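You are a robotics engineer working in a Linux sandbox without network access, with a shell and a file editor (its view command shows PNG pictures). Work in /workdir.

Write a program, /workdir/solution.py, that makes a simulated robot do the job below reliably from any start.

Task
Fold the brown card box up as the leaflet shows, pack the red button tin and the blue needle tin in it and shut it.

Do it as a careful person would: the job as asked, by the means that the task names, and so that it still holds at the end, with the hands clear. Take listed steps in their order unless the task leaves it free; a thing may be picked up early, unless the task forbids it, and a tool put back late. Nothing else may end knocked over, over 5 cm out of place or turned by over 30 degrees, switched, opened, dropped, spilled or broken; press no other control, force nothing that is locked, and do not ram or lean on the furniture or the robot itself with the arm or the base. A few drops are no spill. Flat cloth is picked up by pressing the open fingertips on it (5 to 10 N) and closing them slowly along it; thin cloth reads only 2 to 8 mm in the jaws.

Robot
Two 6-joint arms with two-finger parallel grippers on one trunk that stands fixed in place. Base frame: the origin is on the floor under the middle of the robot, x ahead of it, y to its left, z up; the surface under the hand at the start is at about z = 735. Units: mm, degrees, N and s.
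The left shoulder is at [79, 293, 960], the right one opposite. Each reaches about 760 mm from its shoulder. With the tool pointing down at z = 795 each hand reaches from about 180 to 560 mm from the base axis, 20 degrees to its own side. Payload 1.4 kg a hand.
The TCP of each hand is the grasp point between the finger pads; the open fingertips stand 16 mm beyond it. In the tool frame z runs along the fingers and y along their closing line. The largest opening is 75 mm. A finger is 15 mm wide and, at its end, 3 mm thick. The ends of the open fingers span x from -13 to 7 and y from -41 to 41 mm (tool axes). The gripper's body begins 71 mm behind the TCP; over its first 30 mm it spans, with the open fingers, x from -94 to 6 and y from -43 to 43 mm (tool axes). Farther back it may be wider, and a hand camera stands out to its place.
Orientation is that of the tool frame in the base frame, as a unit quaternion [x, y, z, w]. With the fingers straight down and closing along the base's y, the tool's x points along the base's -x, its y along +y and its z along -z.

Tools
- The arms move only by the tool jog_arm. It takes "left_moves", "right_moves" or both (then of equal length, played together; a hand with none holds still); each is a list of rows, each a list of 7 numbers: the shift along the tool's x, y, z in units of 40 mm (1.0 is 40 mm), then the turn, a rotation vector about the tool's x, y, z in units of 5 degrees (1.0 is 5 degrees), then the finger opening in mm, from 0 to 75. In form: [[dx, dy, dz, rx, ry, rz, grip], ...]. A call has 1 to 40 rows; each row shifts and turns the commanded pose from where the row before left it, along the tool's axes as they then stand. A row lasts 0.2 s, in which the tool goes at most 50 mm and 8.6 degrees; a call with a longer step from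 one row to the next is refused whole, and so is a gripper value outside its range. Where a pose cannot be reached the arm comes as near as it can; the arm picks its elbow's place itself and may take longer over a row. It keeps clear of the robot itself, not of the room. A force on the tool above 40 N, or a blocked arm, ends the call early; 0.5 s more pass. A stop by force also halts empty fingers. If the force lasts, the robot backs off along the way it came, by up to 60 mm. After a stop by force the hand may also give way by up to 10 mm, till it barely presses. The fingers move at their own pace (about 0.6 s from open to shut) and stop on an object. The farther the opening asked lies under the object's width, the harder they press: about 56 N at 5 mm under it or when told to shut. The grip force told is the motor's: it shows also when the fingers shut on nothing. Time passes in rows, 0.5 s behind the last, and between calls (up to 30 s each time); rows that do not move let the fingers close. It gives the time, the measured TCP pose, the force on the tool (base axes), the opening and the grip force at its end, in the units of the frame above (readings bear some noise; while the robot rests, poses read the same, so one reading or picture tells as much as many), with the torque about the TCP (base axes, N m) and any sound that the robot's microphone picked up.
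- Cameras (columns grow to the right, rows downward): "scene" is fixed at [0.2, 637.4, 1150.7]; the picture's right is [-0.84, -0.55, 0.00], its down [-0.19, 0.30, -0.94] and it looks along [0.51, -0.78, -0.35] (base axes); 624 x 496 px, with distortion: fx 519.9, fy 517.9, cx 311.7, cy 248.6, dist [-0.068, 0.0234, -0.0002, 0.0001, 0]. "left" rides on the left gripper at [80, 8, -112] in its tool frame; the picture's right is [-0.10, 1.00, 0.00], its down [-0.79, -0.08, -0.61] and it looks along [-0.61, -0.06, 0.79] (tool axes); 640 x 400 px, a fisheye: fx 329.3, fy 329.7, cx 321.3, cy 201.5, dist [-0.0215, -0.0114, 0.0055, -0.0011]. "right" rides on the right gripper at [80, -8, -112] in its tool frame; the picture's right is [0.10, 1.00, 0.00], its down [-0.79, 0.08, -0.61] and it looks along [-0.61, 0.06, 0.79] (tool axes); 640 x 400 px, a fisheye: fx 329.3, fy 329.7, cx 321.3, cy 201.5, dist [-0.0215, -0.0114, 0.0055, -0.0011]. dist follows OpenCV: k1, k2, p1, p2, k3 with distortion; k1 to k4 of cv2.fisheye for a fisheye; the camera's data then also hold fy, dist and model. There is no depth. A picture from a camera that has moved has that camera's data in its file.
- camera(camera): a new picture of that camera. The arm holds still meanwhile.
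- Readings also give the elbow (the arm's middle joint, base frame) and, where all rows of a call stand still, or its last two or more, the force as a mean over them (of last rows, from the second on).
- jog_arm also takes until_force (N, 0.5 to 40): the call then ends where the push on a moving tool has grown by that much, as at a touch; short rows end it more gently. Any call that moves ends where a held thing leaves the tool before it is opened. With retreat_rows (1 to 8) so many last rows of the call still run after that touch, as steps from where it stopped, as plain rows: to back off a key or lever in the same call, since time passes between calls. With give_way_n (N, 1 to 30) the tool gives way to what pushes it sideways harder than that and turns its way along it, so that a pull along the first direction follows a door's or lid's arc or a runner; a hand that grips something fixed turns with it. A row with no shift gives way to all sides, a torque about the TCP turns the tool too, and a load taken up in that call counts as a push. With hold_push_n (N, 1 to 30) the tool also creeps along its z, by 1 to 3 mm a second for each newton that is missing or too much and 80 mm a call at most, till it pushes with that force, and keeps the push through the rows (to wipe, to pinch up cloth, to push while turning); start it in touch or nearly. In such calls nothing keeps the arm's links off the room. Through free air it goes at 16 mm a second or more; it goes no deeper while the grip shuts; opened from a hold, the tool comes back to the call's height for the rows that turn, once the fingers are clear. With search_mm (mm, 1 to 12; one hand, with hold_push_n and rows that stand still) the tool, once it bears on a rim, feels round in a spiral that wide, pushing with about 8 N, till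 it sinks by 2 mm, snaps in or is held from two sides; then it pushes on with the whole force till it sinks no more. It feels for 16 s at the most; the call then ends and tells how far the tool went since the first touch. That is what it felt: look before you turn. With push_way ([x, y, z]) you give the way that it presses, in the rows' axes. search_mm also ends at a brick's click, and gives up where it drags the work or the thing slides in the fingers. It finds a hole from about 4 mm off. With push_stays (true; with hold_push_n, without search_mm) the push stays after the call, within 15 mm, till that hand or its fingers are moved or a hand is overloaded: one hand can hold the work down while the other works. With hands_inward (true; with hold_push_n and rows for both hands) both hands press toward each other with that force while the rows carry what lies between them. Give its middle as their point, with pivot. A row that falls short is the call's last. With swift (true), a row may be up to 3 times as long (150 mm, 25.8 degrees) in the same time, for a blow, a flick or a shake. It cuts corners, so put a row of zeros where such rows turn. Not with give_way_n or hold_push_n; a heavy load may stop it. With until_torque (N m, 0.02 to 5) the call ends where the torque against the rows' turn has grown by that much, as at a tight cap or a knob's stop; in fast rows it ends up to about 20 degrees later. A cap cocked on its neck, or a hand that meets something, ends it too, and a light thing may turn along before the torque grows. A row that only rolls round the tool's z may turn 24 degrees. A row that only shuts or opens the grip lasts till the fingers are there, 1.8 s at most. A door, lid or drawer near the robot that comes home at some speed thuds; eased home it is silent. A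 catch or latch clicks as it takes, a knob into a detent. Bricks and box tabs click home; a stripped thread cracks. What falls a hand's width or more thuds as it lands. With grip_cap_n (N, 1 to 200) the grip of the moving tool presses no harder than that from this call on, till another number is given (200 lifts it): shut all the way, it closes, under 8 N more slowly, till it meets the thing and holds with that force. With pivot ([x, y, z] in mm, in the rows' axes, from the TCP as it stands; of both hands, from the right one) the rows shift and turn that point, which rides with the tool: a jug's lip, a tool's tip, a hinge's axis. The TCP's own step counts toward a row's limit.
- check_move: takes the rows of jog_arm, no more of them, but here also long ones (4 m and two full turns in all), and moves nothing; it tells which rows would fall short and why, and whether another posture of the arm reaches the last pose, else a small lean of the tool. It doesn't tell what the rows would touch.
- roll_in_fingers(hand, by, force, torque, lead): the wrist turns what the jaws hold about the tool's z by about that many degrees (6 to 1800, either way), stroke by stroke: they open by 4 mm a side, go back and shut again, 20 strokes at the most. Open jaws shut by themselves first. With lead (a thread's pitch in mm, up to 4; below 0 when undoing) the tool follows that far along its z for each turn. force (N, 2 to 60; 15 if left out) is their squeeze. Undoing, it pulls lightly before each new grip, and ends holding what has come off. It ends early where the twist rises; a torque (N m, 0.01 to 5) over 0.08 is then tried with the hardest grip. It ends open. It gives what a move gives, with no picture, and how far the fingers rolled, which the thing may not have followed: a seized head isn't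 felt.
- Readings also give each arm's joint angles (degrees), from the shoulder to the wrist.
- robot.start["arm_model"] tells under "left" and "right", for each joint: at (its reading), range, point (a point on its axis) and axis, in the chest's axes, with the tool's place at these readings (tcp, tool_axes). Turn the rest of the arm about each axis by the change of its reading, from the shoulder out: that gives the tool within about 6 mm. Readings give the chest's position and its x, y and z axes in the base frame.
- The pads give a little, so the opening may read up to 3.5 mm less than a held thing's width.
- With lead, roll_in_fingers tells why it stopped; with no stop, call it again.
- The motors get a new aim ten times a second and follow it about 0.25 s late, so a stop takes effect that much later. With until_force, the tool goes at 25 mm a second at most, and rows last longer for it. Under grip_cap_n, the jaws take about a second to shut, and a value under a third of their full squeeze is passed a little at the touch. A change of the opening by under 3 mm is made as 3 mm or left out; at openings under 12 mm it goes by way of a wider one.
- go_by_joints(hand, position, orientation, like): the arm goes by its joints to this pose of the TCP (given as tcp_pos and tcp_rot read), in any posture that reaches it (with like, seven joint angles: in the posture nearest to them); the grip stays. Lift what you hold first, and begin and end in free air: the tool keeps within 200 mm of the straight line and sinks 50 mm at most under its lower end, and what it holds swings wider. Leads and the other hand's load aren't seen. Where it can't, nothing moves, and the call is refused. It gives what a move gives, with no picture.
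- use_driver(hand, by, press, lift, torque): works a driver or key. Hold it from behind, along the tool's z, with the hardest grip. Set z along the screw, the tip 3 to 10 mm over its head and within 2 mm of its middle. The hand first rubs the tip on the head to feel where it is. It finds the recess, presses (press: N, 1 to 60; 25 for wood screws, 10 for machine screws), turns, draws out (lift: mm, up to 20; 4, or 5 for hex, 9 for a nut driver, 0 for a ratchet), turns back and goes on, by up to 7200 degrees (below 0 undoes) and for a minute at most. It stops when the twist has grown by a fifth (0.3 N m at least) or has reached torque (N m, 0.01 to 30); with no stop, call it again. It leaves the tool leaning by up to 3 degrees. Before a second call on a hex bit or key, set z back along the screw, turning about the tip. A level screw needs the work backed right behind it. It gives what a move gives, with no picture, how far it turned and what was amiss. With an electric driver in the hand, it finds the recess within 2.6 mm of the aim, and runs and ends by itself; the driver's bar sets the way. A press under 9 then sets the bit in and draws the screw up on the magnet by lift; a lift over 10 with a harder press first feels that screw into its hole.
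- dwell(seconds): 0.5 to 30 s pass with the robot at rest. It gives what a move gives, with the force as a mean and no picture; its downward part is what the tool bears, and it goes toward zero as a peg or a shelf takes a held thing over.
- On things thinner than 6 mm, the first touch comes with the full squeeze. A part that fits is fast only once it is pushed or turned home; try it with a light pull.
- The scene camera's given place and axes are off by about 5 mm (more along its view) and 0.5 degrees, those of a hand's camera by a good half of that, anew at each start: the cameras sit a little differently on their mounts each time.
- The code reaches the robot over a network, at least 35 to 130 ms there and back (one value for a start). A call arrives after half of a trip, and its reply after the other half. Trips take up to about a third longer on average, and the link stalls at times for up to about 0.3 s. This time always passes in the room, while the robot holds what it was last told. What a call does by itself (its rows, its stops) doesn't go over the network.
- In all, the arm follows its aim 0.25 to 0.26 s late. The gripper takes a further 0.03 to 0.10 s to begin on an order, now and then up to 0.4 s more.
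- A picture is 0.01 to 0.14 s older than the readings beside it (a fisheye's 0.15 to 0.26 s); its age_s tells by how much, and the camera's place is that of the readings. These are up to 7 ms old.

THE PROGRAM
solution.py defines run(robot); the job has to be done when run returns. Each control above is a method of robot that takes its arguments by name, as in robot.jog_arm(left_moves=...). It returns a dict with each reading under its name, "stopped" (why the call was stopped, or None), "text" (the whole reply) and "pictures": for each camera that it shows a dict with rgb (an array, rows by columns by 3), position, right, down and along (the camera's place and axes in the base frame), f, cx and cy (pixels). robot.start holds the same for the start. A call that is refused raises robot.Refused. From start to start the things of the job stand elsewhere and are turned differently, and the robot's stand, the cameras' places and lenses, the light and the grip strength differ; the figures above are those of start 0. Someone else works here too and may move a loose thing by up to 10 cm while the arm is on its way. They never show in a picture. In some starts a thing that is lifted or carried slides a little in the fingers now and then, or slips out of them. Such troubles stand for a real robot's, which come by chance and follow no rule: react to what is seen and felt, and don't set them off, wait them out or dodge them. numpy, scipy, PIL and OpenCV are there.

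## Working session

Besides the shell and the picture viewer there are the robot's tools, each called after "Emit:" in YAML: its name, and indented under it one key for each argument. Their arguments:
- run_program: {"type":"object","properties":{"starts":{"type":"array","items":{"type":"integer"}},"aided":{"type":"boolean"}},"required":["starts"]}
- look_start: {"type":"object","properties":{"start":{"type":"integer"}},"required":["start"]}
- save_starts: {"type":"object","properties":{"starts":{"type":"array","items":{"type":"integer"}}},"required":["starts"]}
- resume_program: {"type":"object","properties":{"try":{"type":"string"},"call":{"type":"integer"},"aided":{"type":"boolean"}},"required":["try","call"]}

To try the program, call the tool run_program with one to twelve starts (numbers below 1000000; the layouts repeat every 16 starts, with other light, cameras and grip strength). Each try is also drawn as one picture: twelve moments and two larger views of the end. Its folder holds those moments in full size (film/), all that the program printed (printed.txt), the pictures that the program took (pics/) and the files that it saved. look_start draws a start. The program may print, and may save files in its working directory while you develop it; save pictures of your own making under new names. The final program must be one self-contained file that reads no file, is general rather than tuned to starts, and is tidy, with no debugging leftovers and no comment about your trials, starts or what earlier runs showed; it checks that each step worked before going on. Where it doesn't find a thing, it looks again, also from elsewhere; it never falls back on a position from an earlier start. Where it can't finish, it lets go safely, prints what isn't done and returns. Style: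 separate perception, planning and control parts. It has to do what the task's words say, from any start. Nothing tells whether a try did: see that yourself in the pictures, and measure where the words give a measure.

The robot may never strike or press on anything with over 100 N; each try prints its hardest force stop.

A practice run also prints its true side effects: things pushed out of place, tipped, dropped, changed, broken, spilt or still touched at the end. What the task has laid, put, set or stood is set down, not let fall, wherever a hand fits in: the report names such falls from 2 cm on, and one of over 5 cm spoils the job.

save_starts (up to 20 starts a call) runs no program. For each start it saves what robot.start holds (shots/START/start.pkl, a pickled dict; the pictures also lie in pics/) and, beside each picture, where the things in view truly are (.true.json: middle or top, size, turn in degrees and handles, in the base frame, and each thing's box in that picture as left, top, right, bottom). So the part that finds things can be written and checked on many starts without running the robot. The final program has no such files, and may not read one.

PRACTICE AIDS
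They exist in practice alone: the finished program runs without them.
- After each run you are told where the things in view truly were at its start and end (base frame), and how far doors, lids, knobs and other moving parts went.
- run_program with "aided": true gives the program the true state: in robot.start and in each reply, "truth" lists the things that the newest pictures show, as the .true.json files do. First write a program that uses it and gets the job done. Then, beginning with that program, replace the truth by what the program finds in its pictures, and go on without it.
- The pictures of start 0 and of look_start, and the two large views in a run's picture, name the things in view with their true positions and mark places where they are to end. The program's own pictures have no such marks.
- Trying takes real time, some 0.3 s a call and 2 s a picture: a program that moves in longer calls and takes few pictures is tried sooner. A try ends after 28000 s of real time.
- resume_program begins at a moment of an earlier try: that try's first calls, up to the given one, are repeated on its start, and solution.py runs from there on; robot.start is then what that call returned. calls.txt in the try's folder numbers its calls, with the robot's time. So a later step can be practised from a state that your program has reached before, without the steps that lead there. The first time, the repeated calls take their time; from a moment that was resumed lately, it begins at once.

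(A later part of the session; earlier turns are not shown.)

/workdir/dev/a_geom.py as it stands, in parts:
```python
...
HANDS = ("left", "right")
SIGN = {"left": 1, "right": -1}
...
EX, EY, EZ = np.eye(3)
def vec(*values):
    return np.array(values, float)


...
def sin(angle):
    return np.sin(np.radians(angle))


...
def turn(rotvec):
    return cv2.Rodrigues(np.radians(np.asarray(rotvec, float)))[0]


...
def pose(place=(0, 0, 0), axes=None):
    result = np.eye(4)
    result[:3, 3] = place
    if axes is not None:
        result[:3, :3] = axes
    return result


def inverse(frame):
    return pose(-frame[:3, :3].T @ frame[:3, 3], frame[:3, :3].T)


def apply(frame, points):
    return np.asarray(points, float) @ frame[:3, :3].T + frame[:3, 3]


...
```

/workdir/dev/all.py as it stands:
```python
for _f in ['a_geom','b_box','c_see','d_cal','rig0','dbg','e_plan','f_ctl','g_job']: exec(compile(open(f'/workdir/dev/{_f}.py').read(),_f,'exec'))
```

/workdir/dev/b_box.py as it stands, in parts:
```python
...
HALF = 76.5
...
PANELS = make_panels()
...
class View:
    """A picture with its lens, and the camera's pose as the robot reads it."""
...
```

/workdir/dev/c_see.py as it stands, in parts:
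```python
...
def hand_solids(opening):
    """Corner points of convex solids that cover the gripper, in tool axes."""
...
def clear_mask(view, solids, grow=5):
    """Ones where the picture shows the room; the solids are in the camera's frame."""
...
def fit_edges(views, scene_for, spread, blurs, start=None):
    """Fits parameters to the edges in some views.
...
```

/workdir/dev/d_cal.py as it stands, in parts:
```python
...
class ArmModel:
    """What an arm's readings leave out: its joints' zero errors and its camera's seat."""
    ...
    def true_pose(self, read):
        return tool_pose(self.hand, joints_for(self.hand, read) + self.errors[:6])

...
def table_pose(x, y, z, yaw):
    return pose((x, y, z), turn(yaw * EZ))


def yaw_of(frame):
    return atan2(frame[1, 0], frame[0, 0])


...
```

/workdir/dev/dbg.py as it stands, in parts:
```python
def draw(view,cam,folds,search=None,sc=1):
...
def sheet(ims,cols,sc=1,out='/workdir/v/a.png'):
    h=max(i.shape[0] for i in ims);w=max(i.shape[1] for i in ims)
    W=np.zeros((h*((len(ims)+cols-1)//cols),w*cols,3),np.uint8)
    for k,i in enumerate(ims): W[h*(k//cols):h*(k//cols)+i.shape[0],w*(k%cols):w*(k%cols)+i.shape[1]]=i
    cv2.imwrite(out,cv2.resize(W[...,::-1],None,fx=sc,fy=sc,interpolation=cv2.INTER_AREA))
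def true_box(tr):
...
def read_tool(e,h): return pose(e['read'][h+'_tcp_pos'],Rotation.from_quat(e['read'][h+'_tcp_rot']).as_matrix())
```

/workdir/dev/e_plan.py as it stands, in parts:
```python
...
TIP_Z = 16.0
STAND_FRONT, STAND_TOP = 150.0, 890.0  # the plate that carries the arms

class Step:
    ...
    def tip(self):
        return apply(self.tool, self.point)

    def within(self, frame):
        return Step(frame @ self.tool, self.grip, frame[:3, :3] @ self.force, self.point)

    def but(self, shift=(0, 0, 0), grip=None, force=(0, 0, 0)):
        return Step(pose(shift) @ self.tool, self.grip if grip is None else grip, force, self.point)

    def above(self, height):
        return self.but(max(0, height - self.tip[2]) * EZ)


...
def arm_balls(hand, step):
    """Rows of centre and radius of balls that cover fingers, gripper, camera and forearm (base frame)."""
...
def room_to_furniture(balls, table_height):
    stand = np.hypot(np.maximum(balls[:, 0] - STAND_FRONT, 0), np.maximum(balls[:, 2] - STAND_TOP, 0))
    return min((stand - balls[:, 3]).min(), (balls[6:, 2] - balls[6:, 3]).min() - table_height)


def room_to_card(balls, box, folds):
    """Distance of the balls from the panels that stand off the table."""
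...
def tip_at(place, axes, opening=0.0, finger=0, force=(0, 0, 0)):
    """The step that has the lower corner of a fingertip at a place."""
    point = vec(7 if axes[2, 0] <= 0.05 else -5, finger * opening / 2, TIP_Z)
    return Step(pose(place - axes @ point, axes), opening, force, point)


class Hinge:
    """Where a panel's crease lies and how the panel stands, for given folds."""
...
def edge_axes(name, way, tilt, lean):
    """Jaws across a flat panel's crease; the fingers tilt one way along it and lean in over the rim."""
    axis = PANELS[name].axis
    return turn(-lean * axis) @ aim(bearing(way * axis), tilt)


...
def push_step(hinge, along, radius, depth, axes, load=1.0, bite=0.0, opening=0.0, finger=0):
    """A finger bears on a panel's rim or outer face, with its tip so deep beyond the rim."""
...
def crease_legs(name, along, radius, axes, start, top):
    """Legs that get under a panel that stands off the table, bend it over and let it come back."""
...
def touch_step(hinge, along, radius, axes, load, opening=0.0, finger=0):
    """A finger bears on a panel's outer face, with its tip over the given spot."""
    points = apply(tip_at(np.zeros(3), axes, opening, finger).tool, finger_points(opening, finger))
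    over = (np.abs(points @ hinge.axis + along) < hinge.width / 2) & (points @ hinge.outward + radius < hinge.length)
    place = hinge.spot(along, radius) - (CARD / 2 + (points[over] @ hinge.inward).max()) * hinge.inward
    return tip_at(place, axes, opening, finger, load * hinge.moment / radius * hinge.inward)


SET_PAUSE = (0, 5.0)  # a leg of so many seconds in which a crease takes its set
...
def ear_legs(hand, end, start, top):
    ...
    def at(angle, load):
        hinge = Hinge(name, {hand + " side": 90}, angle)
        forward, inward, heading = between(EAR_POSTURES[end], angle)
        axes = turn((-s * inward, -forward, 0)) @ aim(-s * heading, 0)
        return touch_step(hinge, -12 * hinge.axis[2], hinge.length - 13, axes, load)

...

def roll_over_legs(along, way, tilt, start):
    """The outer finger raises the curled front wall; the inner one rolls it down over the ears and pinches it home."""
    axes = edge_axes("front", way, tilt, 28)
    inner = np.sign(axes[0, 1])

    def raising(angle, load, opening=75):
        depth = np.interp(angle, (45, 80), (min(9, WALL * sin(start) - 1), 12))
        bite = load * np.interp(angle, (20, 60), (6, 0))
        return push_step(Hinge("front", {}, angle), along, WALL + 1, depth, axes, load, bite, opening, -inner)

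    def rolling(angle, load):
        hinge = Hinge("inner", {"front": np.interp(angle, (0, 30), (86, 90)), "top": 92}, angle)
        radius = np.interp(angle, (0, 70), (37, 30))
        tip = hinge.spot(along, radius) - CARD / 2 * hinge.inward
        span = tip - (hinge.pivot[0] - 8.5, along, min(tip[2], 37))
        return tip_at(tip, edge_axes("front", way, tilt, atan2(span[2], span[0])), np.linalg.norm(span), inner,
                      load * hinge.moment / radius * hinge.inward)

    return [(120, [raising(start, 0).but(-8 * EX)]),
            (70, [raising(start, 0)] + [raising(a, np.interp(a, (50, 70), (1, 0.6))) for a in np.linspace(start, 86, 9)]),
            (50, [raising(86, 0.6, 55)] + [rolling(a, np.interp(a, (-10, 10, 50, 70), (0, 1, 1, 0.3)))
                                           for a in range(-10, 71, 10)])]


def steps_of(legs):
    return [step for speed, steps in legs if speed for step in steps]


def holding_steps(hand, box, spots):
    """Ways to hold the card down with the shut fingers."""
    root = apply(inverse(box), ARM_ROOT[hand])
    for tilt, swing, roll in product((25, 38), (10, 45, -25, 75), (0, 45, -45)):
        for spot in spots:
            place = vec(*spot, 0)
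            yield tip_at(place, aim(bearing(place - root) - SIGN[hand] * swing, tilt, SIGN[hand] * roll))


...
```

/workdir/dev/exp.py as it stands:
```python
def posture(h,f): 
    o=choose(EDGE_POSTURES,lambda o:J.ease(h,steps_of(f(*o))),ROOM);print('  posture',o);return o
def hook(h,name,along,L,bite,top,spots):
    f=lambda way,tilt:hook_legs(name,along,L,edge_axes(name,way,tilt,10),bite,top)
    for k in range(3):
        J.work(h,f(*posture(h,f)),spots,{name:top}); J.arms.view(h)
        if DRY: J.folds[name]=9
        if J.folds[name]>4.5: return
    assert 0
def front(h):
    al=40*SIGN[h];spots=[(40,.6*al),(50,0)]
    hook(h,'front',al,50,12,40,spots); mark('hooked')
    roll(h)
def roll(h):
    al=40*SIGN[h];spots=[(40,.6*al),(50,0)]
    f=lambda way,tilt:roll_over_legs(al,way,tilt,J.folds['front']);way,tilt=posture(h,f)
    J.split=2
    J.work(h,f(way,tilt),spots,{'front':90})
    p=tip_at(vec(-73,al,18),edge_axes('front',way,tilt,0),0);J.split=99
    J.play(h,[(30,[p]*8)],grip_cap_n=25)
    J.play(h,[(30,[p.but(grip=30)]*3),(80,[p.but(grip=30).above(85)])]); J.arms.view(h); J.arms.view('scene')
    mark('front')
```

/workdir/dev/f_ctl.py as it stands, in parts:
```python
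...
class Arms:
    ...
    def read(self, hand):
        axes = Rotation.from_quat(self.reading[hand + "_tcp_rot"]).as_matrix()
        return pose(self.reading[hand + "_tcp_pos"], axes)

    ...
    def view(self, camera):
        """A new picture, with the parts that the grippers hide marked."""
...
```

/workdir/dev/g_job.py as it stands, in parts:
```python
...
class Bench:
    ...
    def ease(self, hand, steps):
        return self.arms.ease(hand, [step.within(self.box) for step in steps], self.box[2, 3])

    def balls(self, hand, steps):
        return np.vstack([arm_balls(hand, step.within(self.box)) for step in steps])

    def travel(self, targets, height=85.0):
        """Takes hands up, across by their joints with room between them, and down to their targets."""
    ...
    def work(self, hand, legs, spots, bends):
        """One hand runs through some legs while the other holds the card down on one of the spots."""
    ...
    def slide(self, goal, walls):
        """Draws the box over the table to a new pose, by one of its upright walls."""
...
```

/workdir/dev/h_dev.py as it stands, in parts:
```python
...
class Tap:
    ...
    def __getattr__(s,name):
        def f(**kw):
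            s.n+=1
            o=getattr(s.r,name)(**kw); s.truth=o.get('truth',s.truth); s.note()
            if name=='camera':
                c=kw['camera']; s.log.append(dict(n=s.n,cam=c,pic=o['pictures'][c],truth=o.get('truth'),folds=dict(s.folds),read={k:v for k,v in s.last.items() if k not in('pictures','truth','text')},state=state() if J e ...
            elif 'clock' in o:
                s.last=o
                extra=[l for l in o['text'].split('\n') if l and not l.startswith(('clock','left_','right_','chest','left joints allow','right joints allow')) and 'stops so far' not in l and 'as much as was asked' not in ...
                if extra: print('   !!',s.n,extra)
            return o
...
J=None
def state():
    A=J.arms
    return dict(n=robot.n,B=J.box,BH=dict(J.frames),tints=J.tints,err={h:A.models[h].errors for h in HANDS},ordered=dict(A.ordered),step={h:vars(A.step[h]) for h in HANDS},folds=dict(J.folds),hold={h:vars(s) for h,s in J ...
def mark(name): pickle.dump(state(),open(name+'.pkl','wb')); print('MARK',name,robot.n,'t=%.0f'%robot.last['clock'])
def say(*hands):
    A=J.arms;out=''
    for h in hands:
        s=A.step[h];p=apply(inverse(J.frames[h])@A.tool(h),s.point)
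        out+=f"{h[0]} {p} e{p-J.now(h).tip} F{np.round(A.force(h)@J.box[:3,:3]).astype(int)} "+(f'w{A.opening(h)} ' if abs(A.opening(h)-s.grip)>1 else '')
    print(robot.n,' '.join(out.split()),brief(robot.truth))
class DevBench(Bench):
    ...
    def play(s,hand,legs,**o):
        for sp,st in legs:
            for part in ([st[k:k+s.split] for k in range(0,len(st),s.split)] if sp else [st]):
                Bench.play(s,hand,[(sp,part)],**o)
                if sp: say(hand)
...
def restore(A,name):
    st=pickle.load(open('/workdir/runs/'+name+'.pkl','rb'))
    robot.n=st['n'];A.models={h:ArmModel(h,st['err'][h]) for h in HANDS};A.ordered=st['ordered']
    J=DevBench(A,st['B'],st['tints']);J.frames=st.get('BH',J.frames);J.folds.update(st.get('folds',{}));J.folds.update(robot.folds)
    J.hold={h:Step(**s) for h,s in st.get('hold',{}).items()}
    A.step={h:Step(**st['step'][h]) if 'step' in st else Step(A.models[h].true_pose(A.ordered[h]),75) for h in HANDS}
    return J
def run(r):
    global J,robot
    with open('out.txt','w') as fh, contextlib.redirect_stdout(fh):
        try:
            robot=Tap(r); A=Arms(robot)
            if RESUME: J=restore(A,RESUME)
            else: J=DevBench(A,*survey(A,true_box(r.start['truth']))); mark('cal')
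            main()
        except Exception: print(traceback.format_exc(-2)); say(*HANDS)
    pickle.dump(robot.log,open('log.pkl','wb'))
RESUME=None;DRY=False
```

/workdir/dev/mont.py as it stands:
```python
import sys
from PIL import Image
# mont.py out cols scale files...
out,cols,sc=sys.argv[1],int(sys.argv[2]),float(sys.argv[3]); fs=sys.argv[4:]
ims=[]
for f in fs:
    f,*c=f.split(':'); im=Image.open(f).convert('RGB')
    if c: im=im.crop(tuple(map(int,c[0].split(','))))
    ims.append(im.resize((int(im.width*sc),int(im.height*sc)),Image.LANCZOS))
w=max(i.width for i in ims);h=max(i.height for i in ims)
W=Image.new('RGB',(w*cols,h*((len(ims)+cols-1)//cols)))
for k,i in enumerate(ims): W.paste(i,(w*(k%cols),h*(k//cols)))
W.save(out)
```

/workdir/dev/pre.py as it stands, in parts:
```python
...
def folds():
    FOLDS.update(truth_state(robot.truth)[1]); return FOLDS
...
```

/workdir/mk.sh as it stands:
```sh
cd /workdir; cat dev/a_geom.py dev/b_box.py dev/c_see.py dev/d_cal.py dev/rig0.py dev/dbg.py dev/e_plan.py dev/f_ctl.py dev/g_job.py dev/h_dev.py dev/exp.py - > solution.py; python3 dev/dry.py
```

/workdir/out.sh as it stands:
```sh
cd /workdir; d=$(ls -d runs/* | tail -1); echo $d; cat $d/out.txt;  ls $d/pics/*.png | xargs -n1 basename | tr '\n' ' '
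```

```bash
cd /workdir; sh out.sh
```

```text
runs/027_start1
  posture (1, 15)
  plan left ease 75; hold [50.  0.] z[-0.5  0.4 -0.8] ease 37 apart 47 card 5
   locate 142 right [ 3.2  1.2  0.4 -2.1] n=145/173
   locate 144 left [ 3.8  1.9 -0.6 -3.1] n=46/107
145 l [-132.4 36.7 0.9] e[-2.9 -3.3 2.9] F[-3 -2 11] <445 8 736 y-60 t0> lbe=80 lfe=80 ls=81 rbe=80 rfe=81 rs=77 top=88
146 l [-122.2 34.9 2. ] e[-1.1 -5.1 4. ] F[-14 -4 12] <444 8 736 y-60 t0>
147 l [-108.9 41.5 24.8] e[ 2.4 1.5 -3.1] F[-11 0 0] <448 4 736 y-63 t0> front=26 top=92
148 l [-125.9 39.6 40.3] e[ 1. -0.4 -0.7] F[ 3 2 -2] front=12 top=88
MARK hooked 149 t=250
  posture (1, 15)
  plan left ease 71; hold [50.  0.] z[-0.5  0.4 -0.8] ease 48 apart 59 card 5
   locate 153 right [ 6.1  1.7  1.2 -2.5] n=144/192
   locate 155 left [ 6.4 -0.3  2.  -1.1] n=93/146
156 l [-116.5 40.6 5.8] e[4.7 0.6 4.8] F[-9 -3 3] <449 4 736 y-63 t0> front=14 lfe=79
157 l [-111.9 41.4 16.9] e[4.3 1.4 0.9] F[-4 1 -2] <450 3 736 y-63 t0> front=28
158 l [-103.2 41.6 28.7] e[3.1 1.6 0.3] F[-6 0 -3] front=45
159 l [-92.2 41.2 37.4] e[1. 1.2 2. ] F[-6 -2 0] <450 3 737 y-63 t0> front=63 lfe=82 ls=79 rfe=85 top=84
160 l [-84.5 40.9 38. ] e[-3.4 0.9 0.2] F[-7 -2 2] <450 3 736 y-63 t0> front=73 lfe=90 rfe=92 top=78
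161 l [-40.7 40. 56.7] e[-3.6 0. -1.8] F[-1 1 -1] w58.0 front=65 lfe=83 rfe=82
162 l [-41.4 39.7 42.3] e[-5.4 -0.3 -2.6] F[-4 -3 -1] w56.2 front=68 inner=4 lfe=91 ls=81 rfe=93 rs=80 top=86
163 l [-50.8 38.7 31.4] e[-10.9 -1.3 -0.8] F[-5 -3 2] w55.8 front=65 ls=88 rs=88 top=99
   !! 164 ['stopped in row 2 (left hand): the held thing left the tool; the commanded pose is now the measured one']
Traceback (most recent call last):
  File "solution.py", line 920, in follow
    self.send({hand: orders[hand][first:first + 40] for hand in paths}, options)
    ~~~~~~~~~^^^^^^^^^^^^^^^^^^^^^^^^^^^^^^^^^^^^^^^^^^^^^^^^^^^^^^^^^^^^^^^^^^^
  File "solution.py", line 934, in send
    raise Trouble(f"a move fell short ({self.reading['stopped'] or 'out of reach'})")
<run_path>.Trouble: a move fell short (stopped in row 2 (left hand): the held thing left the tool; the commanded pose is now the measured one)

164 l [-90.7 41.4 25.1] e[0. 0. 0.] F[-5 -2 0] w41.0 r [51.7 4.6 4.7] e[0. 0. 0.] F[ 0 -2 3] <451 0 737 y-64 t0> front=37 inner=1 lfe=80 ls=82 rfe=81 rs=82 top=89
181_right.png 183_left.png 189_left.png 193_right.png 195_left.png 
```

```bash
cd /workdir; cat > dev/fitv.py <<'E'
# fitv.py run idx,idx.. : refit logged pictures with truth folds and draw
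exec(open('/workdir/dev/all.py').read())
import sys
def load(e):
    st=e['state'];v=View(e['pic']);c=v.name=e['cam'];M={h:ArmModel(h,st['err'][h]) for h in HANDS};T={h:M[h].true_pose(read_tool(e,h)) for h in HANDS}
    v.pose=T[c]@M[c].mount if c in HANDS else v.read_pose
    v.clear=clear_mask(v,[apply(inverse(v.pose)@T[h],s) for h in HANDS for s in hand_solids(e['read'][h+'_gripper_width'])])
    v.card_tint=st['tints'].get(c);v.T=T;v.M=M
    return v
if __name__=='__main__':
  L=pickle.load(open(sys.argv[1]+'/log.pkl','rb'));ims=[]
  for i in map(int,sys.argv[2].split(',')):
    e=L[i];v=load(e);c=v.name;st=e['state'];f=e['folds']
    sc=lambda p:([inverse(st['BH'][c]@table_pose(*p[:4]))@v.T[c]@pose(axes=turn(p[4:]))@v.M[c].mount],f)
    p,I,(S,)=fit_edges([v],sc,[15,15,3,8,.4,.4,.4],[20,14,8,4,2,1]);F=st['BH'][c]@table_pose(*p[:4]);D=inverse(true_box(e['truth']))@F
    print(e['n'],c,p,'vs truth',D[:3,3],round(yaw_of(D),1),(S.sure>.4).sum(),len(S.sure));ims.append(draw(v,sc(p)[0][0],f,S))
  sheet(ims,2)
E
python3 dev/fitv.py runs/027_start1 1,2,3,4
```

```text
144 left [ 3.8  1.9 -0.6 -3.1  0.1 -0.1  0. ] vs truth [ 2.8 -8.9 -6.3] -3.3 46 107
149 left [ 4.5  2.9 -0.  -2.2 -0.4 -0.   0.1] vs truth [ 2.9 -7.2 -6.3] -2.5 66 139
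153 right [ 6.1  1.7  1.2 -2.5  0.2 -0.2 -0.2] vs truth [ 5.1 -9.7 -3.5] -1.6 144 192
155 left [ 6.4 -0.3  2.  -1.1  0.6 -0.4  0. ] vs truth [  5.1 -10.9  -4.3] -1.8 93 146
```

View /workdir/v/a.png

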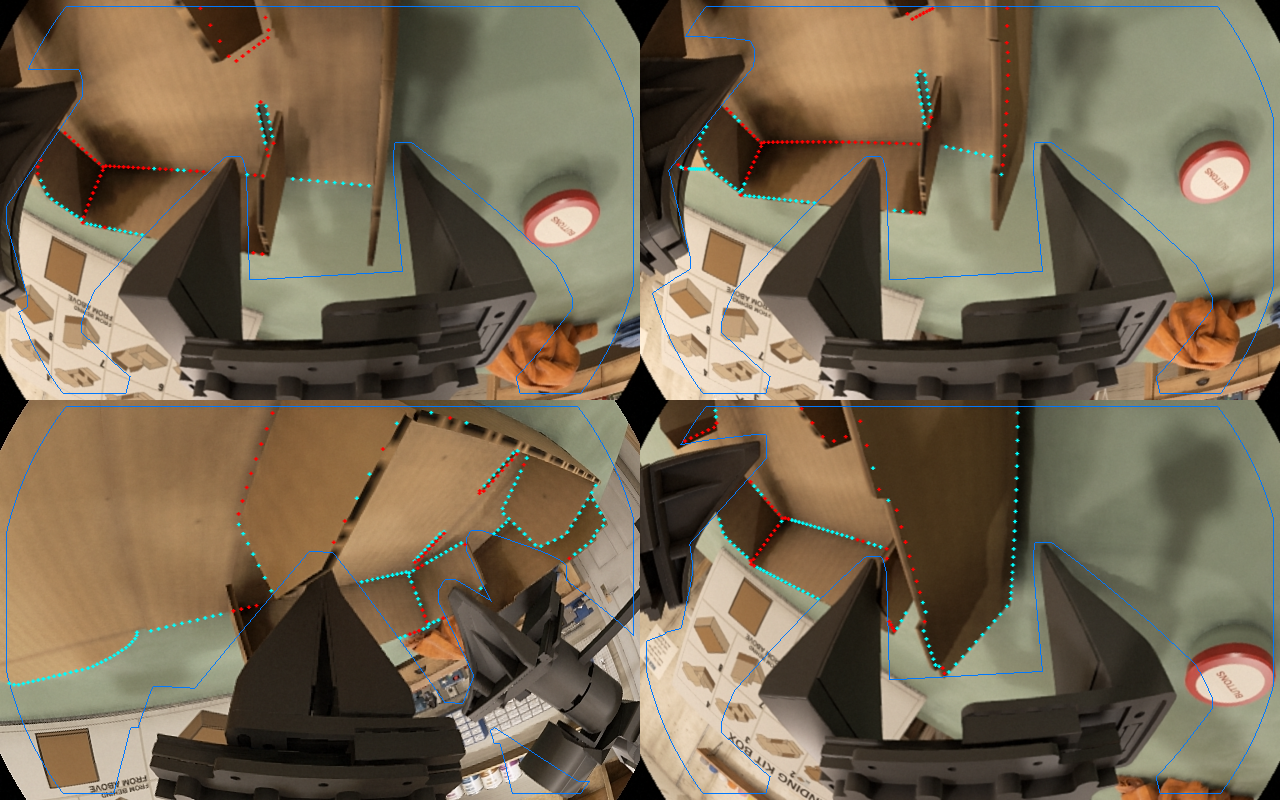

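```bash
cd /workdir
python3 - <<'E'
s=open('/workdir/dev/e_plan.py').read()
a=s.index('def roll_over_legs');b=s.index('def steps_of')
open('/tmp/roll_two_finger.py','w').write(s[a:b])
s=s[:a]+'''def roll_over_legs(along, way, tilt, start):
    """Legs that raise the front wall and roll its inner half over, with one finger left behind the wall."""
    rim = Hinge("front", {}).length

    def raising(angle, load):
        depth = np.interp(angle, (30, 85), (min(10, rim * sin(start) - 1), 20))
        return push_step(Hinge("front", {}, angle), along, rim, depth, edge_axes("front", way, tilt, 30), load)

    def rolling(angle):
        top = min(0.85 * angle, 92)
        hinge = Hinge("inner", {"front": 92, "top": top}, angle - top)
        axes = edge_axes("front", way, tilt, np.interp(angle, (0, 70), (30, 0)))
        radius = np.interp(angle, (70, 120), (30, 36))
        opening = touch_step(hinge, along, radius, axes, 1).tip[0] + HALF + np.interp(angle, (0, 60, 140), (0, 14, 6))
        return touch_step(hinge, along, radius, axes, 0.9, max(0, opening), np.sign(axes[0, 1]))

    return [(120, [raising(start, 0).but(-8 * EX)]),
            (80, [raising(start, 0)] + [raising(angle, 1) for angle in np.linspace(start, 92, 9)]),
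            (50, [rolling(angle) for angle in range(20, 141, 10)])]


'''+s[b:]
s=s.replace('''touch_step(hinge, -12 * hinge.axis[2], hinge.length - 13, axes, load)''','''touch_step(hinge, (height - 25) * hinge.axis[2], hinge.length - 13, axes, load)''').replace('''        axes = turn((-s * inward''','''        height = np.interp(angle * (load == 1), (70, 140), (15, 7))
        axes = turn((-s * inward''')
open('/workdir/dev/e_plan.py','w').write(s)
s=open('/workdir/dev/exp.py').read()
s=s.replace("hook(h,'front',al,50,12,40,spots)","hook(h,'front',al,104.2,6,50,spots)").replace("tilt,J.folds['front'])","tilt,J.folds['front']+.53*J.folds['top'])")
s+='''def crease(h,name,al,L,top,spots):
    hook(h,name,al,L,12,40,spots)
    f=lambda way,tilt:crease_legs(name,al,L,edge_axes(name,way,tilt,32),J.folds[name],top)
    J.work(h,f(*posture(h,f)),spots,{name:top}); J.arms.view(h)
    if DRY: J.folds[name]=90
def ears(top=130):
    for h in HANDS:
        s=SIGN[h]
        J.work(h,ear_legs(h,'front',-45,top),[(45,-30*s),(100,-30*s)],{}); J.arms.view(h)
        J.work(h,ear_legs(h,'back',-45,top),[(-35,-30*s)],{}); J.arms.view(h)
'''
open('/workdir/dev/exp.py','w').write(s)
E
sh mk.sh <<'E'
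RESUME='007_start1/cal'
def main():
    for h in HANDS: crease(h,h+' side',0,49,166,[(0,-25*SIGN[h])])
    mark('sides');ears();mark('ears')
    J.slide(table_pose(425,0,736.5,-55),['left side','right side']); mark('slid')
    front('left')
E
```

```text
  posture (1, 15)
  plan left ease 75; hold [  0. -25.] z[ 0.4  0.5 -0.8] ease 48 apart 40 card 97
  posture (1, 15)
  plan left ease 47; hold [  0. -25.] z[ 0.4  0.5 -0.8] ease 48 apart 55 card 49
  posture (-1, 15)
  plan right ease 75; hold [ 0. 25.] z[ 0.6 -0.1 -0.8] ease 48 apart 27 card 0
  posture (-1, 15)
  plan right ease 47; hold [ 0. 25.] z[ 0.1 -0.4 -0.9] ease 63 apart 36 card 7
MARK sides 53 t=65
  plan left ease 52; hold [ 45. -30.] z[ 0.3  0.3 -0.9] ease 69 apart 34 card 16
  plan left ease 18; hold [-35. -30.] z[-0.   0.4 -0.9] ease 63 apart 39 card 7
  plan right ease 44; hold [100.  30.] z[ 0.3 -0.2 -0.9] ease 53 apart 46 card 17
  plan right ease 63; hold [-35.  30.] z[ 0.1 -0.4 -0.9] ease 63 apart 41 card 13
MARK ears 85 t=141
MARK slid 92 t=154
  posture (1, 15)
  plan left ease 75; hold [50.  0.] z[-0.1  0.4 -0.9] ease 69 apart 47 card 43
MARK hooked 101 t=168
  posture (1, 15)
  plan left ease 53; hold [50.  0.] z[-0.3  0.3 -0.9] ease 63 apart 37 card 42
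MARK front 122 t=192
```

Emit:
resume_program:
  try: "007_start1"
  call: 20
  aided: true

```text
start 1: the program ran to its end; ended at 250 s after 132 calls; force stops 0; side effects: kit box is still touched; picture: runs/028_start1/film.png
truly, at the start (base frame, mm): brown card box middle [425.0, -14.0, 736.0], turned -98.0 degrees; red button tin middle [391.0, 259.0, 744.0], turned -91.0 degrees; brown card box inside top [427.0, -14.0, 738.0], turned -98.0 degrees; blue needle tin middle [417.0, -256.0, 744.0], turned -70.0 degrees; small orange t-shirt middle [601.0, 568.0, 766.0], its own corners (two of the hem, then the upper outer ends) [[569.0, 557.0, 744.0], [595.0, 550.0, 736.0], [659.0, 482.0, 736.0], [574.0, 668.0, 737.0]], the middle of its top edge [645.0, 585.0, 737.0], 21% lying open; brown card box left front ear middle [337.0, 100.0, 736.0], turned to -0.0 degrees (shut 90.0, open 0.0); brown card box right front ear middle [310.0, -101.0, 736.0], turned to -0.0 degrees (shut 90.0, open 0.0); small folded t-shirt middle [408.0, 827.0, 766.0], turned -89.0 degrees
truly, at the end (base frame, mm): brown card box middle [434.0, 9.0, 736.0], turned -143.0 degrees; red button tin middle [391.0, 259.0, 744.0], turned -91.0 degrees; brown card box inside top [435.0, 8.0, 738.0], turned -143.0 degrees; blue needle tin middle [417.0, -256.0, 744.0], turned -70.0 degrees; brown card box back wall middle [495.0, -72.0, 737.0], turned to 0.0 degrees (shut 90.0, open 0.0); brown card box right back ear middle [442.0, -84.0, 761.0], turned to 78.0 degrees (shut 90.0, open 0.0); brown card box inner wall middle [380.0, 81.0, 798.0], turned to 32.3 degrees (shut 90.0, open 0.0); brown card box left back ear middle [523.0, -25.0, 761.0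], turned to 74.6 degrees (shut 90.0, open 0.0); brown card box left front ear middle [427.0, 97.0, 761.0], turned to 87.1 degrees (shut 90.0, open 0.0); brown card box wall top middle [370.0, 95.0, 777.0], turned to 52.9 degrees (shut 90.0, open 0.0); brown card box front wall middle [379.0, 83.0, 755.0], turned to 49.5 degrees (shut 90.0, open 0.0); brown card box right side middle [373.0, -37.0, 761.0], turned to 89.8 degrees (shut 90.0, open 0.0); brown card box left side middle [495.0, 55.0, 761.0], turned to 89.9 degrees (shut 90.0, open 0.0); brown card box right front ear middle [352.0, 40.0, 761.0], turned to 87.0 degrees (shut 90.0, open 0.0); brown card box lid middle [553.0, -148.0, 737.0], turned to -0.0 degrees (shut 90.0, open 0.0); brown card box right lid wing middle [482.0, -205.0, 737.0], turned to 0.3 degrees (shut 90.0, open 0.0)
truly, parts that move: brown card box left front ear turns from 90 (shut) to 0 (open) degrees: -0 at the start, -67.9 to 131.3 on the way, 87.1 at the end; brown card box right front ear turns from 90 (shut) to 0 (open) degrees: -0 at the start, -60.7 to 131.1 on the way, 87 at the end; brown card box right side turns from 90 (shut) to 0 (open) degrees: -0 at the start, -0 to 155.4 on the way, 89.8 at the end; brown card box front wall turns from 90 (shut) to 0 (open) degrees: -0 at the start, -0 to 92 on the way, 49.5 at the end; brown card box wall top turns from 90 (shut) to 0 (open) degrees: -0 at the start, -0 to 96.8 on the way, 52.9 at the end; brown card box right back ear turns from 90 (shut) to 0 (open) degrees: 0 at the start, -60.7 to 135.2 on the way, 78 at the end; brown card box inner wall turns from 90 (shut) to 0 (open) degrees: 0 at the start, -1.4 to 67.8 on the way, 32.3 at the end; brown card box back wall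 turns from 90 (shut) to 0 (open) degrees: -0 at the start, -0 to 0.1 on the way, 0 at the end
```

```bash
cd /workdir; sh out.sh | grep -v 'posture\|plan\|locate'
```

```text
runs/028_start1
27 l [ -1.1 128.6 -1.3] e[-1.1 0.1 0.7] F[0 0 6] <425 -14 736 y-8 t0>
28 l [ -2. 118.3 -0.8] e[-2. -1.8 1.2] F[-1 12 5] 
29 l [ -1.3 113. 23.5] e[-1.3 2.4 -3.8] F[-2 13 0] ls=28
30 l [ 0.1 124.5 38.9] e[ 0.1 -1.7 -1.5] F[ 4 -2 0] ls=8
36 l [-3. 41.4 19.7] e[-3. 3.2 7.7] F[-4 12 23] lbe=-22 lfe=-22 ls=146
38 l [-0. 90.6 36.3] e[-0. 0.1 -1.6] F[ 3 -1 -1] lbe=-35 lfe=-35 ls=91
46 r [ -2.4 -130. -1.4] e[-2.4 -1.5 0.6] F[-3 0 3] <428 -16 736 y-8 t0>
47 r [ -2.7 -118.6 -0.8] e[-2.7 1.5 1.2] F[ 1 -12 6] 
48 r [ -2. -112.3 24.3] e[-2. -1.8 -3. ] F[ 1 -11 -2] rs=29
49 r [ 0.3 -125.9 39.5] e[ 0.3 0.3 -0.9] F[2 2 0] rs=9
57 r [ -3.1 -41.4 18.4] e[-3.1 -3.2 6.4] F[ -3 -14 22] <430 -15 736 y-8 t0> rbe=-26 rfe=-26 rs=147
59 r [ -0.7 -92.2 37. ] e[-0.7 -1.7 -1. ] F[ 4 1 -1] <430 -14 736 y-8 t0> rbe=-31 rfe=-31 rs=90
MARK sides 60 t=96
67 l [-45.2 39.4 8.4] e[ 0.8 -0.1 0.4] F[-3 2 3] <430 -15 736 y-8 t0> lfe=131
69 l [-109.3 46.1 13.1] e[-1.6 0.9 -1.8] F[ 2 -2 -3] lfe=76 ls=86
77 l [55.6 38.8 6.9] e[ 0.2 1.3 -1.1] F[ 9 -3 -1] <430 -14 736 y-8 t0> lbe=129 ls=92
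79 l [99.6 44.5 15.4] e[-0.6 -0.6 0.5] F[1 0 1] lbe=75 ls=86
87 r [-46.9 -41.2 8.6] e[-0.8 -1.7 0.6] F[-2 -3 1] rfe=131
89 r [-109.3 -48.1 14.2] e[-1.6 -2.9 -0.7] F[ 1 2 -2] rfe=76 rs=85
97 r [ 53.6 -40.6 6.7] e[-1.8 -3.1 -1.4] F[ 5 4 -1] rbe=135 rs=90
99 r [ 97.4 -47.6 12.4] e[-2.8 -2.4 -2.5] F[-1 -1 0] <431 -14 736 y-8 t0> rbe=78 rs=83
MARK ears 100 t=180
105 l [-0.7 77.1 27.1] e[-0.7 -1. 1.2] F[0 0 0] w2.9 <432 -10 737 y-8 t0> ls=90
106 l [53. 74.2 36.8] e[ 1.3 -0.6 0.9] F[-6 2 -1] w2.9 <434 10 742 y-53 t3> ls=88
107 l [50.6 74.7 32.1] e[-1.1 -0.1 0.2] F[ 1 -1 1] <433 10 737 y-53 t0>
MARK slid 109 t=195
116 l [-184.7 39.5 -0.9] e[-1. -0.5 1.1] F[-1 -2 9] <433 10 736 y-53 t0>
117 l [-181.4 37.7 -0.6] e[-3.4 -2.3 1.4] F[-7 -2 12] 
118 l [-121.5 43. 79.6] e[21. 3. 2.5] F[-4 -3 0] <434 10 736 y-53 t0> front=3 top=4
119 l [-152.2 39.8 89.9] e[ 1.7 -0.2 -0.8] F[ 3 1 -1] 
125 l [-184.6 39.4 -0.9] e[-0.9 -0.6 1.1] F[-1 -2 10] 
126 l [-181.6 38.2 -0.7] e[-3.6 -1.8 1.3] F[-10 -2 12] 
127 l [-128.7 40.8 78.1] e[13.8 0.8 0.9] F[-6 -2 1] front=40 inner=11 lfe=79 ls=83 top=21
128 l [-153.1 40.9 90.2] e[ 0.7 0.9 -0.5] F[ 4 1 -2] front=15 inner=0 lfe=76 rs=82 top=6
MARK hooked 129 t=222
136 l [-176. 41.1 20.7] e[-1.4 1.1 -0.1] F[-4 -2 2] 
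137 l [-161.7 41.8 49.3] e[-1.6 1.8 -0.4] F[-4 0 -1] front=26 inner=4 top=12
138 l [-133.7 40.9 71.6] e[1.5 0.9 1.5] F[ 0 0 -2] front=41 inner=9 ls=82 top=18
139 l [-101.1 41.4 85.4] e[3.8 1.4 3.7] F[-4 0 2] front=65 lfe=84 ls=80 rfe=83 rs=80
140 l [-72.9 41.6 88.4] e[4.3 1.6 4. ] F[-5 -1 0] front=86 inner=6 lfe=89 rfe=88 top=15
141 l [-48.4 41.7 87.5] e[9.7 1.7 5.1] F[-6 -2 2] front=91 inner=13 lfe=97 rfe=96 top=28
142 l [-36.7 41.7 78.6] e[11.1 1.7 3.9] F[-6 -1 2] lfe=101 rfe=100 top=44
143 l [-30.7 41.7 66.8] e[10. 1.7 3. ] F[-1 0 4] inner=20 ls=82 rfe=102 rs=82 top=55
144 l [-30.5 41.5 52.9] e[5. 1.5 2. ] F[2 1 5] inner=33 lfe=96 ls=84 rfe=97 rs=85 top=61
145 l [-37.5 41.3 37.7] e[-2.5 1.3 0.7] F[3 1 3] front=86 lfe=89 ls=88 rfe=89 rs=88 top=83
146 l [-45.3 41.9 25.3] e[-5.2 1.9 -0.4] F[-2 -2 4] w46.1 inner=38 ls=90 rs=90 top=96
147 l [-50.3 41.7 21.1] e[-5.8 1.7 -0.1] F[-1 -1 3] front=88 inner=47
148 l [-69. 41.7 18.3] e[4. 1.7 0.3] F[-3 0 1] w20.9 inner=68 top=93
149 l [-67.3 41.8 18.9] e[5.7 1.8 0.9] F[-1 0 1] inner=60
150 l [-73.5 38.8 82.8] e[-0.5 -1.2 -2.2] F[ 0 0 -2] <434 9 736 y-53 t0> front=50 inner=32 lfe=87 rfe=87 top=53
MARK front 152 t=250
026_right.png 031_right.png 033_left.png 039_left.png 044_left.png 050_left.png 055_left.png 057_right.png 064_right.png 069_left.png 071_right.png 077_right.png 082_right.png 084_left.png 090_left.png 095_right.png 097_left.png 103_left.png 108_left.png 110_right.png 115_right.png 120_left.png 122_right.png 127_right.png 131_left.png 137_left.png 142_right.png 144_left.png 149_left.png 154_left.png 159_left.png 164_right.png 166_left.png 184_left.png 185_scene.png 
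```

```bash
cd /workdir
python3 - <<'E'
s=open('/workdir/dev/h_dev.py').read()
s=s.replace("                s.last=o\n","                s.last=o\n                if J: STATES[s.n]=state()\n").replace("J=None\n","J=None;STATES={}\n")
s=s.replace("    st=pickle.load(open('/workdir/runs/'+name+'.pkl','rb'))\n","    d,n=name.split('/');st=pickle.load(open('/workdir/runs/'+d+'/states.pkl','rb'))[int(n)] if n.isdigit() else pickle.load(open('/workdir/runs/'+name+'.pkl','rb'))\n")
s=s.replace("    pickle.dump(robot.log,open('log.pkl','wb'))","    pickle.dump(robot.log,open('log.pkl','wb'));pickle.dump(STATES,open('states.pkl','wb'))")
s=s.replace("f'w{A.opening(h)} '","f'w{A.opening(h)}/{A.reading[h+\"_finger_force\"]}N '")
open('/workdir/dev/h_dev.py','w').write(s)
E
sh mk.sh <<'E'
RESUME='028_start1/hooked'
def main():
    h='left';al=40;spots=[(40,.6*al),(50,0)]
    J.work(h,roll_over_legs(al,1,15,J.folds['front']+.53*J.folds['top']),spots,{'front':90})
    P=lambda z,l,x=-73,g=0:tip_at(vec(x,al,z),edge_axes('front',1,15,l),g)
    J.play(h,[(30,[P(10,0,-68,26)]+[P(10,0,-70)]*8)],grip_cap_n=25)
    J.play(h,[(30,[P(10,0,-71)]*8)],grip_cap_n=200)
    for l in (8,-6,0): J.play(h,[(30,[P(10,l/2,-72),P(10,l,-72)]*1+[P(10,l,-72)]*3)])
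    p=P(10,0)
    J.play(h,[(30,[p.but(grip=30)]*4),(80,[p.but(grip=30).above(85)])]); J.arms.view(h); J.arms.view('scene')
    mark('front')
E
```

```text
  plan left ease 56; hold [50.  0.] z[-0.6  0.2 -0.8] ease 37 apart 34 card 2
MARK front 144 t=28
```

Emit:
resume_program:
  try: "028_start1"
  call: 129
  aided: true

```text
start 1: the program ran to its end; ended at 252 s after 17 calls; force stops 0; side effects: kit box is still touched; picture: runs/029_start1/film.png
truly, at the start (base frame, mm): brown card box middle [425.0, -14.0, 736.0], turned -98.0 degrees; red button tin middle [391.0, 259.0, 744.0], turned -91.0 degrees; brown card box inside top [427.0, -14.0, 738.0], turned -98.0 degrees; blue needle tin middle [417.0, -256.0, 744.0], turned -70.0 degrees; small orange t-shirt middle [601.0, 568.0, 766.0], its own corners (two of the hem, then the upper outer ends) [[569.0, 557.0, 744.0], [595.0, 550.0, 736.0], [659.0, 482.0, 736.0], [574.0, 668.0, 737.0]], the middle of its top edge [645.0, 585.0, 737.0], 21% lying open; brown card box left front ear middle [337.0, 100.0, 736.0], turned to -0.0 degrees (shut 90.0, open 0.0); brown card box right front ear middle [310.0, -101.0, 736.0], turned to -0.0 degrees (shut 90.0, open 0.0); small folded t-shirt middle [408.0, 827.0, 766.0], turned -89.0 degrees
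truly, at the end (base frame, mm): brown card box middle [435.0, 10.0, 736.0], turned -143.0 degrees; red button tin middle [391.0, 259.0, 744.0], turned -91.0 degrees; brown card box inside top [436.0, 8.0, 738.0], turned -143.0 degrees; blue needle tin middle [417.0, -256.0, 744.0], turned -70.0 degrees; brown card box back wall middle [496.0, -72.0, 736.0], turned to 0.0 degrees (shut 90.0, open 0.0); brown card box right back ear middle [442.0, -83.0, 761.0], turned to 78.0 degrees (shut 90.0, open 0.0); brown card box left back ear middle [523.0, -25.0, 761.0], turned to 74.6 degrees (shut 90.0, open 0.0); brown card box wall top middle [391.0, 69.0, 786.0], turned to 77.3 degrees (shut 90.0, open 0.0); brown card box left front ear middle [429.0, 97.0, 761.0], turned to 89.6 degrees (shut 90.0, open 0.0); brown card box inner wall middle [394.0, 66.0, 763.0], turned to 101.7 degrees (shut 90.0, open 0.0); brown card box front wall middle [389.0, 71.0, 761.0], turned to 89.6 degrees (shut 90.0, open 0.0); brown card box right side middle [374.0, -36.0, 761.0], turned to 90.0 degrees (shut 90.0, open 0.0); brown card box left side middle [497.0, 55.0, 761.0], turned to 90.0 degrees (shut 90.0, open 0.0); brown card box right front ear middle [353.0, 41.0, 761.0], turned to 89.6 degrees (shut 90.0, open 0.0); brown card box lid middle [553.0, -149.0, 737.0], turned to -0.0 degrees (shut 90.0, open 0.0); brown card box right lid wing middle [482.0, -205.0, 737.0], turned to 0.3 degrees (shut 90.0, open 0.0)
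truly, parts that move: brown card box left front ear turns from 90 (shut) to 0 (open) degrees: -0 at the start, -67.9 to 131.3 on the way, 89.6 at the end; brown card box right front ear turns from 90 (shut) to 0 (open) degrees: -0 at the start, -60.7 to 131.1 on the way, 89.6 at the end; brown card box right side turns from 90 (shut) to 0 (open) degrees: -0 at the start, -0 to 155.4 on the way, 90 at the end; brown card box front wall turns from 90 (shut) to 0 (open) degrees: -0 at the start, -0 to 90.5 on the way, 89.6 at the end; brown card box wall top turns from 90 (shut) to 0 (open) degrees: -0 at the start, -0 to 94.9 on the way, 77.3 at the end; brown card box right back ear turns from 90 (shut) to 0 (open) degrees: 0 at the start, -60.7 to 135.2 on the way, 78 at the end; brown card box inner wall turns from 90 (shut) to 0 (open) degrees: 0 at the start, -1.4 to 111.8 on the way, 101.7 at the end; brown card box back wall turns from 90 (shut) to 0 (open) degrees: -0 at the start, -0.3 to 0.8 on the way, 0 at the end
```

```bash
cd /workdir; sh out.sh | grep -v 'posture\|plan\|locate'
```

```text
runs/029_start1
136 l [-72.6 41.4 89. ] e[4.6 1.4 4.6] F[-5 -1 1] <434 10 736 y-53 t0> front=85 inner=7 lbe=75 lfe=88 ls=80 rbe=78 rfe=88 rs=80 top=15
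137 l [-48.9 41.6 21.1] e[-4.4 1.6 -0.2] F[2 0 2] w40.7/1.0N front=88 inner=47 ls=90 rs=90 top=95
138 l [-68.8 41. 14.2] e[1.2 1. 4.2] F[-4 -2 10] w20.2/20.6N front=90 inner=79 top=84
139 l [-73. 39.9 14.5] e[-2. -0.1 4.5] F[ 1 2 10] w8.3/55.9N <435 9 736 y-53 t0> inner=110 top=70
140 l [-72.1 41.2 14.2] e[-0.1 1.2 4.2] F[ 8 5 11] w11.9/55.6N <435 10 737 y-53 t0> top=65
   !! 141 ['heard: click, click']
141 l [-73.4 40.4 15.4] e[-1.4 0.4 5.4] F[-9 -1 9] w9.4/56.3N <435 10 738 y-53 t1> inner=100 rfe=90 top=80
142 l [-73. 41.3 13.9] e[-1. 1.3 3.9] F[ 3 2 10] w8.6/56.1N <435 10 736 y-53 t0> inner=103 top=78
143 l [-73.5 40.4 11. ] e[-0.5 0.4 1. ] F[ 0 -1 1] 
144 l [-73.6 40.7 83. ] e[-0.6 0.7 -2. ] F[ 0 0 -2] 
MARK front 146 t=252
160_left.png 165_right.png 167_left.png 179_left.png 180_scene.png 
```

```bash
cd /workdir
python3 dev/mont.py v/a.png 2 0.9 runs/029_start1/pics/179_left.png runs/029_start1/pics/180_scene.png
```

```text
(no output)
```

View /workdir/v/a.png

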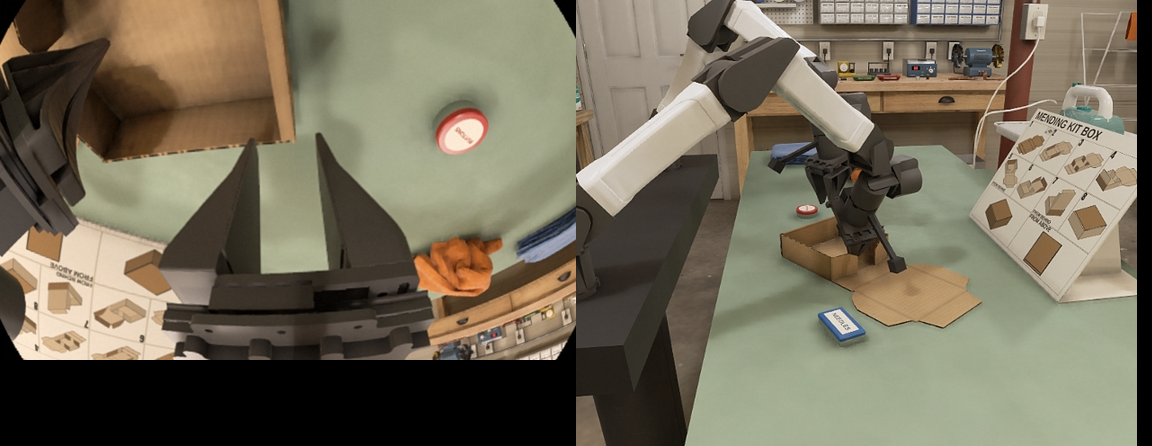

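```bash
cd /workdir; cat >> dev/exp.py <<'E'
def seat(h):
    p=tip_at(vec(-72,0,50),edge_axes('front',1,15,0))
    J.travel({h:p.but(10*EZ)});J.play(h,[(30,[p,p.but(force=-22*EZ)]),SET_PAUSE,(30,[p.but(10*EZ)])])
def wings(top=160):
    for h in HANDS:
        n=h+' wing';al=(190-PANELS[n].pivot[0])*PANELS[n].axis[0]
        crease(h,n,al,41,top,[(190,-25*SIGN[h])])
E
sh mk.sh <<'E'
RESUME='029_start1/front'
def main():
    seat('left')
    J.slide(table_pose(340,0,736.5,0),['left side','right side']); mark('slid')
    wings();mark('wings')
    J.slide(table_pose(400,70,736.5,-70),['left side','right side']); mark('slid2')
    crease('right','flap',0,37.5,170,[(185,0),(160,0)]);mark('flap')
E
```

```text
MARK slid 159 t=25
  posture (1, 15)
  plan left ease 52; hold [190. -25.] z[ 0.5  0.4 -0.8] ease 48 apart 30 card -1
  posture (1, 15)
  plan left ease 47; hold [190. -25.] z[ 0.3  0.3 -0.9] ease 63 apart 54 card 29
  posture (-1, 15)
  plan right ease 52; hold [190.  25.] z[ 0.2 -0.6 -0.8] ease 48 apart 25 card -6
  posture (-1, 15)
  plan right ease 47; hold [190.  25.] z[ 0.2 -0.6 -0.8] ease 37 apart 41 card 9
MARK wings 193 t=89
MARK slid2 200 t=103
  posture (-1, 15)
  plan right ease 75; hold [160.   0.] z[ 0.6 -0.2 -0.8] ease 50 apart 39 card 7
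  posture (-1, 15)
  plan right ease 47; hold [160.   0.] z[ 0.6 -0.2 -0.8] ease 50 apart 71 card 7
MARK flap 216 t=133
```

```bash
cd /workdir; python3 - <<'E'
s=open('/workdir/dev/e_plan.py').read()
s=s.replace("product((25, 38), (10, 45, -25, 75), (0, 45, -45))","product((25, 35), (10, 45, -25, 75, -55), (0, 40, -40, 80, -80))")
open('/workdir/dev/e_plan.py','w').write(s)
s=open('/workdir/dev/g_job.py').read()
s=s.replace('''        return self.arms.ease(hand, [step.within(self.box) for step in steps], self.box[2, 3])
''','''        """The least room (mm) that these steps leave to the arm's limits, the furniture and the box's walls."""
        placed = [step.within(self.box) for step in steps]
        bulk = np.vstack([arm_balls(hand, step)[FINGER_BALLS:] for step in placed])
        return min(self.arms.ease(hand, placed, self.box[2, 3]), room_to_card(bulk, self.box, self.folds) + 12)
''')
open('/workdir/dev/g_job.py','w').write(s)
s=open('/workdir/dev/e_plan.py').read()
s=s.replace("balls[6:, 2] - balls[6:, 3]).min()","balls[:, 2] - balls[:, 3])[FINGER_BALLS:].min()").replace("STAND_FRONT, STAND_TOP =","FINGER_BALLS = 6\nSTAND_FRONT, STAND_TOP =")
open('/workdir/dev/e_plan.py','w').write(s)
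E
tail -7 solution.py > /tmp/m.py; sh mk.sh < /tmp/m.py
```

```text
MARK slid 159 t=25
  posture (1, 15)
  plan left ease 52; hold [190. -25.] z[ 0.4  0.4 -0.8] ease 44 apart 39 card 33
  posture (1, 15)
  plan left ease 47; hold [190. -25.] z[ 0.4  0.4 -0.8] ease 44 apart 63 card 33
  posture (-1, 15)
  plan right ease 52; hold [190.  25.] z[ 0.4 -0.4 -0.8] ease 15 apart 22 card -4
  posture (-1, 15)
  plan right ease 47; hold [190.  25.] z[ 0.4 -0.  -0.9] ease 37 apart 42 card 5
MARK wings 192 t=87
MARK slid2 199 t=100
  posture (-1, 15)
  plan right ease 73; hold [160.   0.] z[ 0.3  0.3 -0.9] ease 26 apart 34 card 14
  posture (-1, 15)
  plan right ease 47; hold [160.   0.] z[ 0.3  0.3 -0.9] ease 26 apart 75 card 14
MARK flap 215 t=131
```

```bash
cd /workdir; sed -i 's/\[(190,-25\*SIGN\[h\])\]/[(190,-25*SIGN[h]),(190,-10*SIGN[h])]/' dev/exp.py; sh mk.sh < /tmp/m.py | grep right
```

```text
  plan right ease 52; hold [190.  10.] z[ 0.1 -0.6 -0.8] ease 20 apart 24 card -6
  plan right ease 47; hold [190.  10.] z[ 0.3 -0.3 -0.9] ease 36 apart 38 card 15
  plan right ease 73; hold [160.   0.] z[ 0.3  0.3 -0.9] ease 26 apart 34 card 14
  plan right ease 47; hold [160.   0.] z[ 0.3  0.3 -0.9] ease 26 apart 75 card 14
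```

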